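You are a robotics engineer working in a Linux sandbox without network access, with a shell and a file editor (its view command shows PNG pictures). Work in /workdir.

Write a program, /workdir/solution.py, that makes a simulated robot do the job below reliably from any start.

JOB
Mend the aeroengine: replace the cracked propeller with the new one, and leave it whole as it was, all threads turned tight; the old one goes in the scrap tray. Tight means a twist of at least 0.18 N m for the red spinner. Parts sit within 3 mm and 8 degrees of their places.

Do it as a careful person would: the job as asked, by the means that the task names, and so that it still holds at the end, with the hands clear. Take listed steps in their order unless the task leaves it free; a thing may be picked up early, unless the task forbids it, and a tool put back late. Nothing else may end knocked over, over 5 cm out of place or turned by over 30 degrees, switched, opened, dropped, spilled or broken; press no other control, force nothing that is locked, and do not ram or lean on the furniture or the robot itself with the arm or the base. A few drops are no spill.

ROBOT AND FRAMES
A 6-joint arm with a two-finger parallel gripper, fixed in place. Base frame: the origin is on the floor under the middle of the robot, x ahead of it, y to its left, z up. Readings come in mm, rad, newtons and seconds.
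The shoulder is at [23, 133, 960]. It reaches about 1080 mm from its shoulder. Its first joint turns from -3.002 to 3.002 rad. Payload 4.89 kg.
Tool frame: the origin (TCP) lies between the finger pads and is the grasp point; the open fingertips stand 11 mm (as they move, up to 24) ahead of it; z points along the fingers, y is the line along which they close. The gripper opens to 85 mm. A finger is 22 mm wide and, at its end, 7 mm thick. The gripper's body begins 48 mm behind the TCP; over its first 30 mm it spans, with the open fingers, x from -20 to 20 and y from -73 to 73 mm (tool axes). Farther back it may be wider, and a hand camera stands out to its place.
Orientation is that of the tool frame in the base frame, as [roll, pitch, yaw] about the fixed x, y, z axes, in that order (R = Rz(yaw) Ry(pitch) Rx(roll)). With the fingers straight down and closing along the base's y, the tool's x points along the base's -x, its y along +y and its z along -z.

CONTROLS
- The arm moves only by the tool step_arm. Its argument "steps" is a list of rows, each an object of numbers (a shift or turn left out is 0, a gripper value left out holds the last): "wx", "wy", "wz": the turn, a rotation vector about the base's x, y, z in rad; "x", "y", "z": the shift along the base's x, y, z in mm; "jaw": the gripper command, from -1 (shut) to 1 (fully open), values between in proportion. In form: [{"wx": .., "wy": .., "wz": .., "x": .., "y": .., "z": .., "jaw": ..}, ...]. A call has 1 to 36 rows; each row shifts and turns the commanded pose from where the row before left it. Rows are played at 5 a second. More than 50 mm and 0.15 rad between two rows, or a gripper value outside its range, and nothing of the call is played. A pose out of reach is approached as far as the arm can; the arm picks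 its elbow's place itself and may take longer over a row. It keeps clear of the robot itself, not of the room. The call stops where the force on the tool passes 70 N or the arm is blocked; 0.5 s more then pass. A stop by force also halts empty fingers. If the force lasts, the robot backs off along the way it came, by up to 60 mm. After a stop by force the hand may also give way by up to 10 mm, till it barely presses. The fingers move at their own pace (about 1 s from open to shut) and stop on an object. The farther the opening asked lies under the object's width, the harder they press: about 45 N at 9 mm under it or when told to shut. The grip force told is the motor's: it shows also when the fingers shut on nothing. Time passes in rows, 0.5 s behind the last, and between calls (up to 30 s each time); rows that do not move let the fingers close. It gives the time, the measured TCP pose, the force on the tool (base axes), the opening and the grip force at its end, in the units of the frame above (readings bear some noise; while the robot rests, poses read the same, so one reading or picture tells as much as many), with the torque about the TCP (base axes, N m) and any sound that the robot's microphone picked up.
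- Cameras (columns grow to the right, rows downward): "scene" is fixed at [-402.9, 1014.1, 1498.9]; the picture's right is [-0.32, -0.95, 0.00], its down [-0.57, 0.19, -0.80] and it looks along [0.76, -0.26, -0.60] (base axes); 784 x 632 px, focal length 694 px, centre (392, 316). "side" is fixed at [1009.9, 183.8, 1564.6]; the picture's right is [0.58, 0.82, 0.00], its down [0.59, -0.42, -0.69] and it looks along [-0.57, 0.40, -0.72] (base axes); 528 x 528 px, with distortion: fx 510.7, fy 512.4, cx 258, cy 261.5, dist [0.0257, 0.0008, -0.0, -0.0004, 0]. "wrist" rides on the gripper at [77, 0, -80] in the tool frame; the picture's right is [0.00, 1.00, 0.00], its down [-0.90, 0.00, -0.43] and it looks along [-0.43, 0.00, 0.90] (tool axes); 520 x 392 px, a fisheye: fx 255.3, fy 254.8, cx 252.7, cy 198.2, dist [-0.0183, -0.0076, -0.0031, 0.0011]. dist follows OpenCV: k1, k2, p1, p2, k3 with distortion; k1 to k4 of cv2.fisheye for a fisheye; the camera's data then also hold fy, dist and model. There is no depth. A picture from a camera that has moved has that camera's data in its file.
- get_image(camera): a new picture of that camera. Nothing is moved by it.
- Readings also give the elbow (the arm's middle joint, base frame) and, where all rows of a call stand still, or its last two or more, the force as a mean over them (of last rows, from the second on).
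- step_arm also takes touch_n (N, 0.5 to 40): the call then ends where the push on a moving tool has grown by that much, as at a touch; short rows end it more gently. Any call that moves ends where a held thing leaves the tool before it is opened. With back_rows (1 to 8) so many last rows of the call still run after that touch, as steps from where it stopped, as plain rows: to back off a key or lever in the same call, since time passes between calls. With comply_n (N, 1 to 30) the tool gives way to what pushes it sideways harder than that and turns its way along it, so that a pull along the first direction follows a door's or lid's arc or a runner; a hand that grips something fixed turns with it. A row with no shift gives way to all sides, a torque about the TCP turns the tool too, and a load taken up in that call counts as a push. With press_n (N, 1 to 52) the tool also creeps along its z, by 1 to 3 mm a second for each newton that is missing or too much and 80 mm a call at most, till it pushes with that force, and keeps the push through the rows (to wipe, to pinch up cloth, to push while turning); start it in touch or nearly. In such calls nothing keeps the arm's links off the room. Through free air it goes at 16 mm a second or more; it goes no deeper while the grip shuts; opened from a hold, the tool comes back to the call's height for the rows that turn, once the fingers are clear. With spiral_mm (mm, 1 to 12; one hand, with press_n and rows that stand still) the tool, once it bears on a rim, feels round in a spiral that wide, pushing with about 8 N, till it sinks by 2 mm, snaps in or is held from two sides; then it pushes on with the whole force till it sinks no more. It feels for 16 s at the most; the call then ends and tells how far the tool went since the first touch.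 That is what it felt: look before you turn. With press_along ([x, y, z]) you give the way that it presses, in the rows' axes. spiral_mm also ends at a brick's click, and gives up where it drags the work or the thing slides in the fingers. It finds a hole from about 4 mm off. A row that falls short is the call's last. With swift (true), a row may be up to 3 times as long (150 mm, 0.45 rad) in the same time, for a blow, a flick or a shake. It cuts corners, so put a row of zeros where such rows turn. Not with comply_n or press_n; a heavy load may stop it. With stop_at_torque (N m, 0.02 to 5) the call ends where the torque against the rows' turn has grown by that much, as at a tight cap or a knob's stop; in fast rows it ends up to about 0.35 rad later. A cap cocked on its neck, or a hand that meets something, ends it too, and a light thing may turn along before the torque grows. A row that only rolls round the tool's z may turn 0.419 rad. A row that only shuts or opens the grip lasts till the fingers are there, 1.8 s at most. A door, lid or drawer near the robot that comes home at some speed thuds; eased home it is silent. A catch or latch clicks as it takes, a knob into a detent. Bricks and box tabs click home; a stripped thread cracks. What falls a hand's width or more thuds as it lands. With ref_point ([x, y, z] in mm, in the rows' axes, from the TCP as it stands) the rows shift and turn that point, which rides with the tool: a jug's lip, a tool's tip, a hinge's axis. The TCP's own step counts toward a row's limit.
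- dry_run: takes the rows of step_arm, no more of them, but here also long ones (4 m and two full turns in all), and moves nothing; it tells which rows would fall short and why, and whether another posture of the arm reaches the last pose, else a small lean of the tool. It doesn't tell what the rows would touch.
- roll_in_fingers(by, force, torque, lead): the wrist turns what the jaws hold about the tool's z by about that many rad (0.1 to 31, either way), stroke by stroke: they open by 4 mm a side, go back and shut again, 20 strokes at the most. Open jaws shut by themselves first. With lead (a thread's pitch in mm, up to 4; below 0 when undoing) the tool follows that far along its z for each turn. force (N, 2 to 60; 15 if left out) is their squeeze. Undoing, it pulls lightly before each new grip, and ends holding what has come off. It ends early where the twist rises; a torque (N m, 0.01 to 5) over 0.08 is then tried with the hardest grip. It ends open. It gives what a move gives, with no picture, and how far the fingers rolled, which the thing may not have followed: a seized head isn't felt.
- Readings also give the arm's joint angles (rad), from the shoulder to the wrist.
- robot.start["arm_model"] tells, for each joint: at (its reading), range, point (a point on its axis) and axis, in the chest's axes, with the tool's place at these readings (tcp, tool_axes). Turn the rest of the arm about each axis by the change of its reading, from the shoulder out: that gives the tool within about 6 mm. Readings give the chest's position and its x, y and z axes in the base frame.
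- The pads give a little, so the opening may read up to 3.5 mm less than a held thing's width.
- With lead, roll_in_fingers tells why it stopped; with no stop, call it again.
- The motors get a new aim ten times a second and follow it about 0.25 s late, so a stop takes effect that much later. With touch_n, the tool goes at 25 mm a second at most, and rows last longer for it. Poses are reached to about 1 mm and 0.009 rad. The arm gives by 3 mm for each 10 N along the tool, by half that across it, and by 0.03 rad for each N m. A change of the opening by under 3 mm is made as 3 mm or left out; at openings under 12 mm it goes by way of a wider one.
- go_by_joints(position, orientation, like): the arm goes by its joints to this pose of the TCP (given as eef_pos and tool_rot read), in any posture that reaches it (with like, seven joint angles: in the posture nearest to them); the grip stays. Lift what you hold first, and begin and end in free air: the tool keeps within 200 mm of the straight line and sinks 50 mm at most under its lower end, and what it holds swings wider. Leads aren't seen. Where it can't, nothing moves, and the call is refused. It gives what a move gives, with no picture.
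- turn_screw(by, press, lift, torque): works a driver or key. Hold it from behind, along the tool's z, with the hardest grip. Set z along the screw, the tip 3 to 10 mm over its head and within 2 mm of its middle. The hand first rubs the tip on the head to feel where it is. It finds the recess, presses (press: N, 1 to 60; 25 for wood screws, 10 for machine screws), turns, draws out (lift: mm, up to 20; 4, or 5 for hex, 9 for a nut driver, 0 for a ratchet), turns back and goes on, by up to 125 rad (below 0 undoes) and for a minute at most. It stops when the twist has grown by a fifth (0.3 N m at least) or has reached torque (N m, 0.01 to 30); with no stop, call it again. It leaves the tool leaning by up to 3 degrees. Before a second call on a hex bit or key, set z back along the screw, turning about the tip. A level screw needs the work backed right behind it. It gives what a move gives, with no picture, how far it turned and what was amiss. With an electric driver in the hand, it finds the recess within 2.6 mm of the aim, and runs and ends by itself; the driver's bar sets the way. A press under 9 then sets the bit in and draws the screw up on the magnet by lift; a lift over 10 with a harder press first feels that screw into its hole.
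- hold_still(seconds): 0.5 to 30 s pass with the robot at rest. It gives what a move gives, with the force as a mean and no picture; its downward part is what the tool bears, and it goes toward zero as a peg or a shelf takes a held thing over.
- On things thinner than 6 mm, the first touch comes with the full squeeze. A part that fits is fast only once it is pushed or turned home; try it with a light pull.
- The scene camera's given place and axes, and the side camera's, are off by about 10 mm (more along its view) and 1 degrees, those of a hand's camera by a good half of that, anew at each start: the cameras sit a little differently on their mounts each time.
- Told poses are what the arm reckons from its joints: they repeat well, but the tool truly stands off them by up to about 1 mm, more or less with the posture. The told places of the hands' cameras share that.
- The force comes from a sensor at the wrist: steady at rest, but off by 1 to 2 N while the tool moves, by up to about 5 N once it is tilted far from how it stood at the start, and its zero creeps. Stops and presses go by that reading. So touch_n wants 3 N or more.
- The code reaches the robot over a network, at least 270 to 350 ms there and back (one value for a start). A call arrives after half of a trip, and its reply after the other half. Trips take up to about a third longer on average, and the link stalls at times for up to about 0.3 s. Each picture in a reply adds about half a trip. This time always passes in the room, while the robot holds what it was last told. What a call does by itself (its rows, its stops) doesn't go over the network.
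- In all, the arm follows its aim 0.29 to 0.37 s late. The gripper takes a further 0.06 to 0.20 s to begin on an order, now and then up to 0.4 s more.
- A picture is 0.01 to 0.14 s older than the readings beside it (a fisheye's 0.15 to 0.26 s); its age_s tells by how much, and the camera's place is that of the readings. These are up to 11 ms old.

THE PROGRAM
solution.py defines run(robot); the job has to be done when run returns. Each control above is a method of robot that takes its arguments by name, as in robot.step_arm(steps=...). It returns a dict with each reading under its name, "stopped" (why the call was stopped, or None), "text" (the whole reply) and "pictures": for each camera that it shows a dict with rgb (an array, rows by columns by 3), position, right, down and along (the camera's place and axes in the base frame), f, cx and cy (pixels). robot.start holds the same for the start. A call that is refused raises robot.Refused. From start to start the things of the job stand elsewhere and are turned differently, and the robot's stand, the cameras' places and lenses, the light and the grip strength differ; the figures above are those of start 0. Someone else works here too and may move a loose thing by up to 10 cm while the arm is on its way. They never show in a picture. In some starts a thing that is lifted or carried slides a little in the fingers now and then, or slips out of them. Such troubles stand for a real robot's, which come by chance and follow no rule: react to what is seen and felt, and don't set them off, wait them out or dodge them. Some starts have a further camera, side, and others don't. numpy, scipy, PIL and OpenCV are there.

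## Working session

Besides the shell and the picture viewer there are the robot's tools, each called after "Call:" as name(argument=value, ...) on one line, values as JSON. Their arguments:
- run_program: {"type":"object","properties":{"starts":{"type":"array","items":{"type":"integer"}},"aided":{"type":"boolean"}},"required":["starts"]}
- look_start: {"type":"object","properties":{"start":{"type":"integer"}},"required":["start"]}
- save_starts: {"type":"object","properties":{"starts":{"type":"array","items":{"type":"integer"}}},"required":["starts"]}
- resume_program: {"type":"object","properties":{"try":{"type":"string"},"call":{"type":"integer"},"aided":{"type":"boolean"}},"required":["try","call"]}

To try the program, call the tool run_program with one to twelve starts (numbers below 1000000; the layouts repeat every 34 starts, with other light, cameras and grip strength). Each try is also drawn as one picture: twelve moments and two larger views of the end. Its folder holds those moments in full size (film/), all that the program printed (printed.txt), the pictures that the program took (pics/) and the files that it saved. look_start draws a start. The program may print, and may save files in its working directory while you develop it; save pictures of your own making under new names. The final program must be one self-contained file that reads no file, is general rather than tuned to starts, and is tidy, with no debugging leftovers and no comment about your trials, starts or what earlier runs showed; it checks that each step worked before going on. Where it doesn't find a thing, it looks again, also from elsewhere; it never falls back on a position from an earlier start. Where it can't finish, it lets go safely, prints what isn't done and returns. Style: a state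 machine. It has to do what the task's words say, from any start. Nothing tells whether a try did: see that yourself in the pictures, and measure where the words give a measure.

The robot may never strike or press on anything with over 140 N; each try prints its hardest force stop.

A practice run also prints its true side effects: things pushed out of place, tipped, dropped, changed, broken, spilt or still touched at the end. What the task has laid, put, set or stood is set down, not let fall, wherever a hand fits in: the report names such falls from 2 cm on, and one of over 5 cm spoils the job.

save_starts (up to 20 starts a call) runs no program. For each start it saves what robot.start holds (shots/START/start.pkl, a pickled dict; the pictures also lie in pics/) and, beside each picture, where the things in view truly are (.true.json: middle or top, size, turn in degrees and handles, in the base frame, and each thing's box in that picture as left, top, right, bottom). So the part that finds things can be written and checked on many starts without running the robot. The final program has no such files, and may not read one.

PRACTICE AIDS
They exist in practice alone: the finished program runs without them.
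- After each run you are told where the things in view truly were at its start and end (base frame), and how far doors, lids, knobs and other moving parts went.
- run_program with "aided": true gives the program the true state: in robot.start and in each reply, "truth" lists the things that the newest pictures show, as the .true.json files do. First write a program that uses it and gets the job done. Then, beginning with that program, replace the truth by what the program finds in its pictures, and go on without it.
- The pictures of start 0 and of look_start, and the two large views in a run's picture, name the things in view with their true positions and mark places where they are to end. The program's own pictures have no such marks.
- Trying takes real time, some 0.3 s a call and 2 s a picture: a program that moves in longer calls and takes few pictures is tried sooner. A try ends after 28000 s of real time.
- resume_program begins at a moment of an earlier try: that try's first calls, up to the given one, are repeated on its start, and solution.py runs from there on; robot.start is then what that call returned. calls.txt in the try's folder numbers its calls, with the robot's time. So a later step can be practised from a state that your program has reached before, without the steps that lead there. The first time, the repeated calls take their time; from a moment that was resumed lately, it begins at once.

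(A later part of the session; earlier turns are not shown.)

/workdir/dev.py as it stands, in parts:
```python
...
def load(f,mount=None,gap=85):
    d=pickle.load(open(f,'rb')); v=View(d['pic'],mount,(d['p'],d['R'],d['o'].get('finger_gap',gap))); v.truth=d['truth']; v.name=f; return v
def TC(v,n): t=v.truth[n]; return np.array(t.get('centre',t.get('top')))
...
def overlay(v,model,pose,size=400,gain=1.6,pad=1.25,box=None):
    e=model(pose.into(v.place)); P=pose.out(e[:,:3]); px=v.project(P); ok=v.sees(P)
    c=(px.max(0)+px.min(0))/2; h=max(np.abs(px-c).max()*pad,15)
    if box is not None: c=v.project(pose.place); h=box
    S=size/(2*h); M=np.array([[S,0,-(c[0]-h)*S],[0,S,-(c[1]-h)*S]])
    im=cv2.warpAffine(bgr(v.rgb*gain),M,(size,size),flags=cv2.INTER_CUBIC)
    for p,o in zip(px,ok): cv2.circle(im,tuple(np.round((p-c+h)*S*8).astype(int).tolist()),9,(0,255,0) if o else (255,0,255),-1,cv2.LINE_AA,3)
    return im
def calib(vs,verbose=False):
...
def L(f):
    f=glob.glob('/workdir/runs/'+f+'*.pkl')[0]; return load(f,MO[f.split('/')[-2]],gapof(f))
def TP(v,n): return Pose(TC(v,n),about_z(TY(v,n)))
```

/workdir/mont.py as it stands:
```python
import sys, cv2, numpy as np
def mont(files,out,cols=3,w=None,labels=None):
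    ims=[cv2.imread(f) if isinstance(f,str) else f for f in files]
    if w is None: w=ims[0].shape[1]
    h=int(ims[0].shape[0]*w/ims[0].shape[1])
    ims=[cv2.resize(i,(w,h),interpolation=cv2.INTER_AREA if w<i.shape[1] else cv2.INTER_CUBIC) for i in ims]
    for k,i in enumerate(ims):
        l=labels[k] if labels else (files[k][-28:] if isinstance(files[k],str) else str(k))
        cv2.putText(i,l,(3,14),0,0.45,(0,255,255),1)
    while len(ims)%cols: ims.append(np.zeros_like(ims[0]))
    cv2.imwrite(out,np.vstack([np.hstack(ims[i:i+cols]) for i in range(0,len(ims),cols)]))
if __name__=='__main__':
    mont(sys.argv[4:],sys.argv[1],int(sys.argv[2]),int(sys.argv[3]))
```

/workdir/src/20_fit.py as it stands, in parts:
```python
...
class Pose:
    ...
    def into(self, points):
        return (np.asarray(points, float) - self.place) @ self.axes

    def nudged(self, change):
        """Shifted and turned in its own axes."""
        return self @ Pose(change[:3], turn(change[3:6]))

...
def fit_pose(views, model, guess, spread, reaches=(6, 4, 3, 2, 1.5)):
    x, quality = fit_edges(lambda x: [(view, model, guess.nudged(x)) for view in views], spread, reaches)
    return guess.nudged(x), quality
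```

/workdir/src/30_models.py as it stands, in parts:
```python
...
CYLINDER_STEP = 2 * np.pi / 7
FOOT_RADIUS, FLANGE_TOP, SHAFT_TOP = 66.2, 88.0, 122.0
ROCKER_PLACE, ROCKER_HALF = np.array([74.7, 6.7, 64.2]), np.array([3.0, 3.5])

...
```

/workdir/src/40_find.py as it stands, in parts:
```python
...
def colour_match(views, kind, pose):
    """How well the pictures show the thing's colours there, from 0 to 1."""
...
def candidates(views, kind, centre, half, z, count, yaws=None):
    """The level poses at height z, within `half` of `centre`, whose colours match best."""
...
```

```bash
cd /workdir && sed -i 's/np.array(\[74.7, 6.7, 64.2\]), np.array(\[3.0, 3.5\])/np.array([74.9, 7.0, 65.0]), np.array([3.0, 3.7])/; s/= 66.2, 88.0/= 66.3, 88.0/' src/30_models.py && cat > t11.py <<'E'
from dev import *
ims=[]
for s in (4,19,28,32,31,26,8,2,11,15,22,30):
    V=[L(f'009_start{s}/0{k}') for k in range(3)]; M=calib(V)[1][-1][2]
    c=candidates(V[:2],LEAFLET,M.out([-335,-100,0]),110,783,3,M.yaw+np.arange(-.2,.21,.03))
    r=[fit_pose(V[:2],leaflet_model,p,[6,10,0,0,0,.04],(8,6,4,3,2)) for p in c]; lf,q=max(r,key=lambda r:r[1])
    print(s,'leaflet',M.into(lf.place),np.degrees(lf.yaw-M.yaw).round(1),[round(k[1],2) for k in r],'%.2f'%colour_match(V[:2],LEAFLET,lf),end=' ')
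    if 'aeroengine leaflet' in V[2].truth: print('err',TP(V[2],'aeroengine leaflet').into(lf.place)[:2]-[210,-96.5],end='')
    print()
    if s in (4,19,28,32):
        for k in (1,2): print('   cand',[('%.0f'%np.linalg.norm((p.place-TC(V[1],'new propeller'))[:2]),'%.2f'%colour_match([V[k]],NEW,p)) for p in candidates([V[k]],NEW,M.place,330,796,4)])
        best=[]
        for roll in (-.8,-.4,0,.4,.8):
            p,q=fit_pose(V[1:],propeller_model,TP(V[1],'new propeller').nudged(np.array([0,0,0,roll,0,0])),[4,4,4,.3,.03,.05]); best.append((q,p))
            print('   %.1f q %.2f col %.2f'%(roll,q,colour_match(V[1:],NEW,p)),'in mat',M.into(p.place),'in leaflet',lf.into(p.place),Rotation.from_matrix(M.axes.T@p.axes).as_euler('xyz',degrees=True),V[1].truth['new propeller']['tilt'],p.place-TC(V[1],'new propeller'))
        p=max(best,key=lambda k:k[0])[1]; ims+=[overlay(V[1],propeller_model,p,450,pad=1.05,gain=1.3),overlay(V[2],propeller_model,p,450,pad=1.05,gain=1.3),overlay(V[1],leaflet_model,lf,450,gain=1.3)]
mont(ims,'v/a.png',4)
E
python3 t11.py
```

```text
4 leaflet [-358.84 -109.38   -6.  ] -5.3 [np.float64(0.79), np.float64(0.47), np.float64(0.5)] 0.88 
   cand [('472', '0.41'), ('453', '0.41'), ('499', '0.41'), ('423', '0.40')]
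   cand [('289', '0.30'), ('29', '0.30'), ('372', '0.27'), ('268', '0.30')]
   -0.8 q 0.63 col 0.25 in mat [-281.81  -28.73    3.56] in leaflet [69.22 87.44  9.56] [-39.55  -0.54  88.29] 39 [-0.93  0.1  -1.44]
   -0.4 q 0.62 col 0.25 in mat [-281.89  -28.65    3.54] in leaflet [69.14 87.52  9.54] [-39.09  -0.3   88.43] 39 [-0.92  0.22 -1.46]
   0.0 q 0.39 col 0.28 in mat [-278.73  -30.55    1.72] in leaflet [72.45 85.92  7.72] [-11.13  -0.42  88.39] 39 [-0.05 -3.36 -3.28]
   0.4 q 0.37 col 0.30 in mat [-283.08  -30.49    6.8 ] in leaflet [68.12 85.57 12.8 ] [35.06 -0.22 88.18] 39 [-3.07 -0.24  1.8 ]
   0.8 q 0.38 col 0.29 in mat [-281.77  -30.33    6.15] in leaflet [69.41 85.85 12.15] [64.65  1.25 86.7 ] 39 [-2.04 -1.05  1.15]
19 leaflet [-331.32 -100.17   -6.  ] -0.2 [np.float64(0.83), np.float64(0.65), np.float64(0.36)] 0.84 err [3.24 2.  ]
   cand [('5', '0.59'), ('110', '0.44'), ('18', '0.44'), ('119', '0.39')]
   cand [('6', '0.40'), ('108', '0.36'), ('14', '0.33'), ('29', '0.32')]
   -0.8 q 0.41 col 0.38 in mat [-283.04  -31.53    4.09] in leaflet [48.07 68.78 10.09] [-47.52  -1.05 -93.43] 30 [-0.75 -0.64  0.09]
   -0.4 q 0.41 col 0.39 in mat [-283.38  -31.44    3.37] in leaflet [47.73 68.87  9.37] [-44.72  -0.81 -93.48] 30 [-0.92 -0.33 -0.63]
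   0.0 q 0.85 col 0.40 in mat [-280.62  -30.67    6.33] in leaflet [50.49 69.65 12.33] [ 31.18   0.07 -91.79] 30 [ 1.55 -1.79  2.33]
   0.4 q 0.85 col 0.40 in mat [-280.64  -30.64    6.25] in leaflet [50.46 69.68 12.25] [ 31.7    0.21 -91.85] 30 [ 1.56 -1.75  2.25]
   0.8 q 0.84 col 0.40 in mat [-280.57  -30.64    6.3 ] in leaflet [50.54 69.68 12.3 ] [ 32.31   0.35 -91.93] 30 [ 1.61 -1.81  2.3 ]
28 leaflet [-364.39  -99.58   -6.  ] 3.7 [np.float64(0.74), np.float64(0.48), np.float64(0.37)] 0.73 err [-2.27 -1.03]
   cand [('8', '0.40'), ('598', '0.38'), ('600', '0.38'), ('592', '0.37')]
   cand [('6', '0.44'), ('154', '0.32'), ('148', '0.30'), ('252', '0.28')]
   -0.8 q 0.93 col 0.31 in mat [-285.54   80.73    3.48] in leaflet [ 90.23 174.89   9.48] [-26.04  -0.15  90.24] 25 [-0.33 -0.15  0.48]
   -0.4 q 0.93 col 0.32 in mat [-285.59   80.74    3.44] in leaflet [ 90.18 174.9    9.44] [-25.61  -0.18  90.22] 25 [-0.36 -0.11  0.44]
   0.0 q 0.93 col 0.31 in mat [-285.74   80.81    3.29] in leaflet [ 90.03 174.98   9.29] [-24.88  -0.17  90.22] 25 [-0.42  0.05  0.29]
   0.4 q 0.46 col 0.36 in mat [-286.54   81.62    3.56] in leaflet [ 89.29 175.84   9.56] [35.76  0.28 89.96] 25 [-0.39  1.19  0.56]
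   0.8 q 0.45 col 0.36 in mat [-286.5    81.6     3.69] in leaflet [ 89.33 175.82   9.69] [37.18  0.35 89.89] 25 [-0.37  1.15  0.69]
32 leaflet [-394.49  -91.02   -6.  ] -6.9 [np.float64(0.63), np.float64(0.46), np.float64(0.48)] 0.68 
   cand [('5', '0.53'), ('131', '0.40'), ('155', '0.39'), ('142', '0.36')]
   cand [('6', '0.38'), ('29', '0.33'), ('71', '0.32'), ('50', '0.32')]
   -0.8 q 0.43 col 0.32 in mat [-281.17   20.33    6.13] in leaflet [ 99.16 124.13  12.13] [-52.12  -0.37 -94.95] 33 [-0.38 -0.83  1.13]
   -0.4 q 0.42 col 0.35 in mat [-281.14   22.21    6.  ] in leaflet [ 98.96 126.    12.  ] [-25.37   0.4  -93.23] 33 [0.92 0.53 1.  ]
   0.0 q 0.76 col 0.32 in mat [-279.95   21.06    6.35] in leaflet [100.28 125.    12.35] [ 33.51   1.15 -93.35] 33 [ 1.01 -1.12  1.35]
   0.4 q 0.76 col 0.32 in mat [-279.94   21.09    6.31] in leaflet [100.29 125.03  12.31] [ 33.83   1.21 -93.39] 33 [ 1.04 -1.11  1.31]
   0.8 q 0.77 col 0.31 in mat [-279.9    21.03    6.35] in leaflet [100.34 124.98  12.35] [ 34.36   1.19 -93.42] 33 [ 1.03 -1.18  1.35]
31 leaflet [-318.66 -111.2    -6.  ] 3.0 [np.float64(0.78), np.float64(0.43), np.float64(0.79)] 0.71 err [3.19 3.39]
26 leaflet [-346.51  -98.85   -6.  ] -0.0 [np.float64(0.77), np.float64(0.48), np.float64(0.79)] 0.85 
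8 leaflet [-319.38 -132.68   -6.  ] -0.1 [np.float64(0.77), np.float64(0.67), np.float64(0.74)] 0.90 err [0.72 3.13]
2 leaflet [-336.15  -93.55   -6.  ] -4.4 [np.float64(0.75), np.float64(0.43), np.float64(0.36)] 0.84 err [0.36 0.5 ]
11 leaflet [-351.57  -86.85   -6.  ] 2.5 [np.float64(0.68), np.float64(0.35), np.float64(0.35)] 0.66 err [-5.3  -1.79]
15 leaflet [-306.44  -95.38   -6.  ] -1.8 [np.float64(0.82), np.float64(0.44), np.float64(0.62)] 0.91 err [0.69 2.62]
22 leaflet [-299.74  -87.75   -6.  ] -1.1 [np.float64(0.8), np.float64(0.48), np.float64(0.33)] 0.81 err [-0.2   2.04]
30 leaflet [-345.76 -102.18   -6.  ] 3.9 [np.float64(0.7), np.float64(0.46), np.float64(0.31)] 0.73 err [-0.08  0.31]
```

View /workdir/v/a.png

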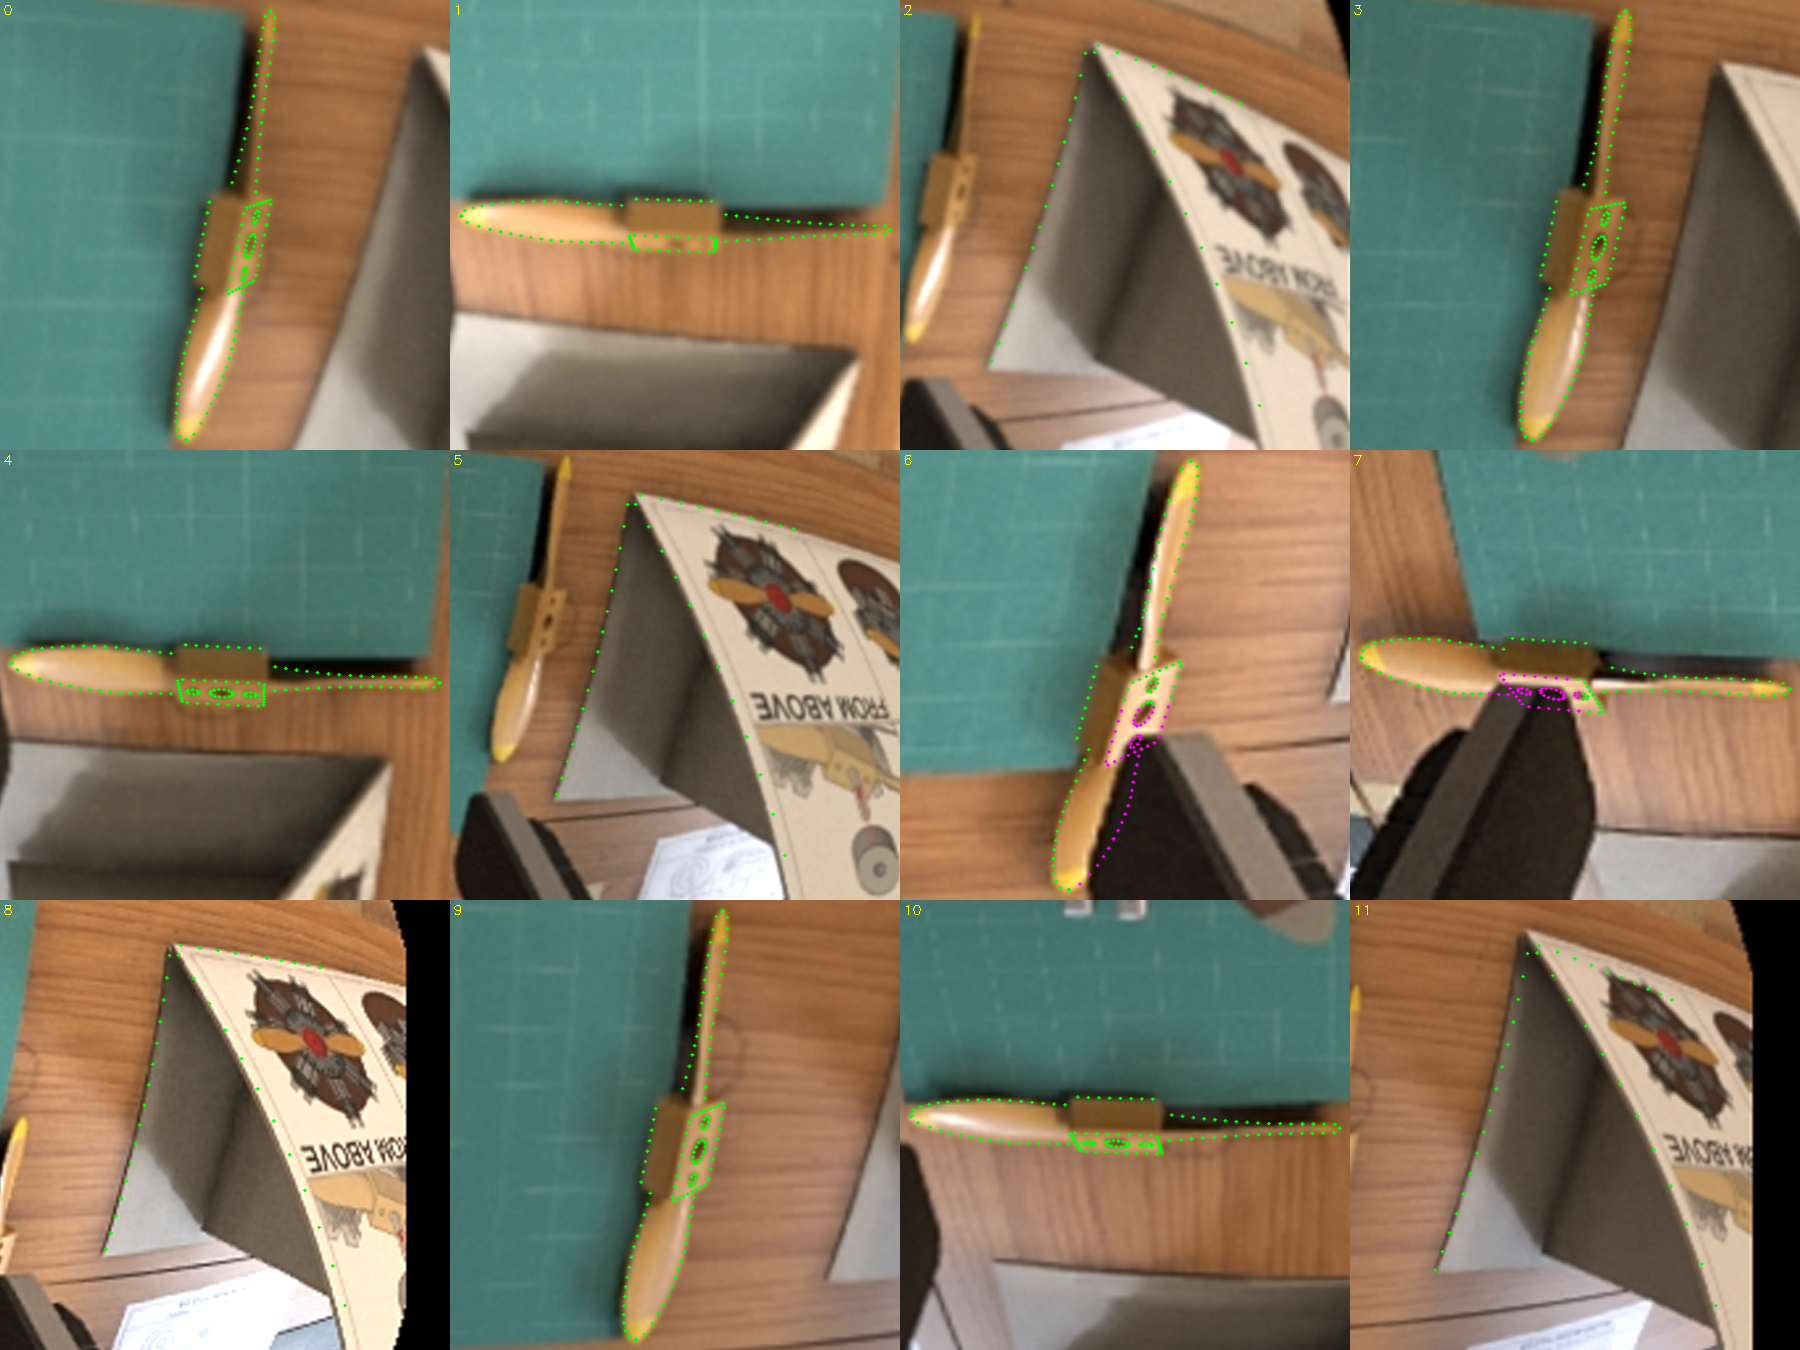

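```bash
cd /workdir && python3 - <<'E'
import pickle,glob,numpy as np
np.set_printoptions(suppress=True,precision=1,linewidth=200)
d=pickle.load(open('shots/0/start.pkl','rb')); print(d.keys()); print(d['arm_model']); print(d['pictures']['wrist'].keys())
for s in (1,2,3,10,20,35,68,103):
    d=pickle.load(open(f'shots/{s}/start.pkl','rb')); m=d['arm_model']; m=m if 'joints' in m else list(m.values())[0]
    print(s,d['eef_pos'],d['chest position'],[j['point'] for j in m['joints'][:2]],d['pictures']['scene']['position'])
E
cat runs/011_start5/log.txt | cut -c1-170 | head -50; tail -20 runs/011_start5/printed.txt | cut -c1-300
```

```text
dict_keys(['stopped', 'text', 't', 'eef_pos', 'tool_rot', 'force', 'moment', 'finger_gap', 'gripper_force', 'joint angles', 'elbow', 'chest position', 'chest axes', 'pictures', 'arm_model'])
{'at': [0.2721, 0.13142, 0.0, 1.53153, 1.664, 1.57115, 0.2714], 'range': [[-2.96706, 2.96706], [-1.65806, 1.95477], [0.0, 0.0], [0.03491, 2.86234], [-1.15192, 4.76475], [-2.96706, 2.96706], [-3.05433, 3.05433]], 'point': [[60.0, 0.0, 0.0], [22.9, 132.9, 0.0], [22.9, 132.9, 0.0], [111.7, 21.7, 421.3], [487.7, 126.6, 385.3], [453.6, 248.9, 385.3], [550.0, 275.8, 285.4]], 'axis': [[0.0, 0.0, 1.0], [-0.2687, 0.9632, 0.0], [0.0, 0.0, 0.0], [-0.2687, 0.9632, 0.0], [0.2687, -0.9632, 0.0], [-0.9632, -0.2687, -0.0011], [0.0012, -0.0001, -1.0]], 'slides': [False, False, False, False, False, False, False], 'tcp': [550.2, 275.7, 143.4], 'tool_axes': [[-1.0, -0.0006, -0.0012], [-0.0006, 1.0, -0.0001], [0.0012, -0.0001, -1.0]]}
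dict_keys(['position', 'right', 'down', 'along', 'f', 'cx', 'cy', 'fy', 'dist', 'model', 'age_s', 'rgb'])
None -15.01 [601.4 542.4 929.9]
it has come off its thread and is still held -12.566 [600.8 542.  936.7]
off t 157.8 HELD red spinner [0.13 0.07 9.7 ] 47.0 1 29.9
lift t 159.9 HELD red spinner [0.14 0.27 9.1 ] 47.0 1 29.9
carry t 165.1 HELD red spinner [0.51 0.37 9.  ] -93.0 1 29.9
low t 167.6 HELD red spinner [1.22 0.22 8.9 ] -94.0 1 29.9
grip t 184.2 HELD hub plate [ 0.04  0.03 20.8 ] -92.0 0 33.1
lift t 186.8 HELD hub plate [-0.81 -0.55 21.19] -92.0 0 33.1
carry t 190.6 HELD hub plate [-0.25  0.75 20.9 ] -93.0 1 33.1
low t 193.1 HELD hub plate [-0.28  0.01 20.7 ] -93.0 0 33.1
put t 198.3 MOVED model aeroengine [603. 542. 850.] [600. 544. 850.] -93.0 0
grip t 209.2 HELD cracked propeller [-0.18  0.48 18.9 ] -93.0 0 26.1
lift t 211.8 HELD cracked propeller [ 0.02  0.48 18.3 ] -93.0 0 26.1
carry t 216.6 HELD cracked propeller [ 0.11 -0.04 18.6 ] -135.0 0 26.1
low t 219.0 HELD cracked propeller [ 0.07 -0.06 18.8 ] -135.0 0 26.1
grip t 243.2 HELD new propeller [-0.67 -0.3  18.5 ] 46.0 0 26.1
lift t 246.0 HELD new propeller [-0.81 -0.45 17.9 ] 46.0 0 26.1
over t 250.6 HELD new propeller [-0.54 -0.19 18.6 ] 87.0 0 26.1
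 spiral [599.5 543.5 925.3] stopped in row 3: it sank and bears again, or is held from two sides; 
 spiral [599.4 544.5 902.3] stopped in row 3: it sank and bears again, or is held from two sides; 
in t 264.9 HELD new propeller [-0.48  0.36 18.3 ] 87.0 0 26.1
grip t 279.6 HELD hub plate [ 0.31 -0.14 20.1 ] -99.0 0 32.5
lift t 282.4 HELD hub plate [ 0.31 -0.14 20.1 ] -99.0 0 32.5
over t 286.8 HELD hub plate [ 0.27 -0.12 19.9 ] -98.0 1 32.5
 spiral [598.2 544.  924.5] stopped in row 3: it sank and bears again, or is held from two sides; 
 spiral [598.1 544.1 915.3] stopped in row 3: it sank and bears again, or is held from two sides; 
in t 300.0 HELD hub plate [ 0.24 -0.07 19.3 ] -98.0 0 32.5
grip t 314.0 HELD red spinner [-0.61 -0.03  7.9 ] -94.0 0 29.9
lift t 316.7 HELD red spinner [-0.68  0.46  7.9 ] -94.0 0 29.9
over t 320.9 HELD red spinner [-1.35 -0.6   8.1 ] -94.0 1 29.9
 spiral [598.4 543.9 930.8] stopped in row 3: it sank and bears again, or is held from two sides; 
in t 329.5 HELD red spinner [-0.54 -0.35  7.8 ] -94.0 0 29.9
None 18.5 [598.2 543.7 927. ]
the twist at the wrist rose to the torque asked for 6.772 [598.2 543.9 926.5]
     T red spinner [598.0, 543.0, 918.0] -101.0 0 [900.0, 935.0]
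     T hub plate [598.0, 543.0, 895.0] -98.0 0 [891.0, 900.0]
     T new propeller [599.0, 544.0, 884.0] 88.0 0 [877.0, 891.0]
     T cracked propeller [792.0, 320.0, 800.0] -135.0 0 [793.0, 807.0]
     T model aeroengine [600.0, 543.0, 850.0] -92.0 0 [789.0, 911.0]Traceback (most recent call last):
  File "<stdin>", line 6, in <module>
TypeError: list indices must be integers or slices, not str
```

```bash
cd /workdir && python3 - <<'E'
import pickle,glob,numpy as np
np.set_printoptions(suppress=True,precision=1,linewidth=200)
for s in (1,2,3,10,20,35,68,103):
    d=pickle.load(open(f'shots/{s}/start.pkl','rb')); m=d['arm_model']
    print(s,d['eef_pos'],d['chest position'],d['chest axes'][0],m['point'][:2],d['pictures']['scene']['position'],d['joint angles'])
E
grep -h "spiral\|touch" runs/011_start5/calls.txt | cut -c1-250 | head; grep -h -o "stopped[^;]*;[^;]*;[^;]*;" runs/00[4-8]*/printed.txt | sort | uniq -c | sort -rn | cut -c1-260 | head -20
```

```text
1 [276.9, 465.0, 1179.0] [-0.1, -0.2, 959.9] [1.0, 0.0, 0.0] [[60.0, 0.0, 0.0], [-45.4, 89.0, 0.0]] [1340.4  575.  1460.2] [0.869, 0.01, 0.0, 1.47, 1.48, 1.571, 0.867]
2 [601.2, 89.6, 1074.8] [-0.1, 0.1, 960.0] [1.0, 0.0004, 0.0] [[60.0, 0.0, 0.0], [71.5, 137.5, 0.0]] [ 326.3 1544.4 1630.6] [-0.084, 0.108, 0.0, 1.632, 1.74, 1.569, -0.084]
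3 [521.2, 206.7, 1165.8] [0.1, 0.0, 960.0] [1.0, 0.0, 0.0] [[60.0, 0.0, 0.0], [38.9, 136.4, 0.0]] [-634.6  855.5 1737.6] [0.154, -0.01, 0.0, 1.522, 1.513, 1.571, 0.154]
10 [98.8, 574.9, 1125.7] [-0.0, -0.1, 959.9] [1.0, 0.0, 0.0] [[60.0, 0.0, 0.0], [-71.8, 41.0, 0.0]] [ 181.3 1234.5 1784.1] [1.269, 0.162, 0.0, 1.44, 1.6, 1.571, 1.269]
20 [398.6, 300.2, 1125.6] [0.1, 0.1, 959.8] [1.0, 0.0, 0.0] [[60.0, 0.0, 0.0], [3.2, 125.8, 0.0]] [-329.4  771.8 1725.2] [0.424, -0.141, 0.0, 1.745, 1.604, 1.571, 0.424]
35 [537.4, 124.2, 1079.5] [-0.0, -0.1, 960.1] [1.0, 0.0004, 0.0] [[60.0, 0.0, 0.0], [62.9, 138.0, 0.0]] [ -59.6  804.1 1743.5] [-0.021, -0.028, 0.0, 1.763, 1.733, 1.571, -0.021]
68 [635.6, 113.6, 1074.4] [-0.1, -0.0, 959.8] [1.0, 0.0004, 0.0] [[60.0, 0.0, 0.0], [65.0, 137.9, 0.0]] [-438.   891.7 1502.4] [-0.037, 0.197, 0.0, 1.527, 1.726, 1.569, -0.037]
103 [168.7, 488.0, 1093.7] [0.0, 0.0, 960.1] [1.0, 0.0, 0.0] [[60.0, 0.0, 0.0], [-61.8, 64.9, 0.0]] [1261.9  492.1 1559.4] [1.08, -0.016, 0.0, 1.714, 1.696, 1.573, 1.08]
```

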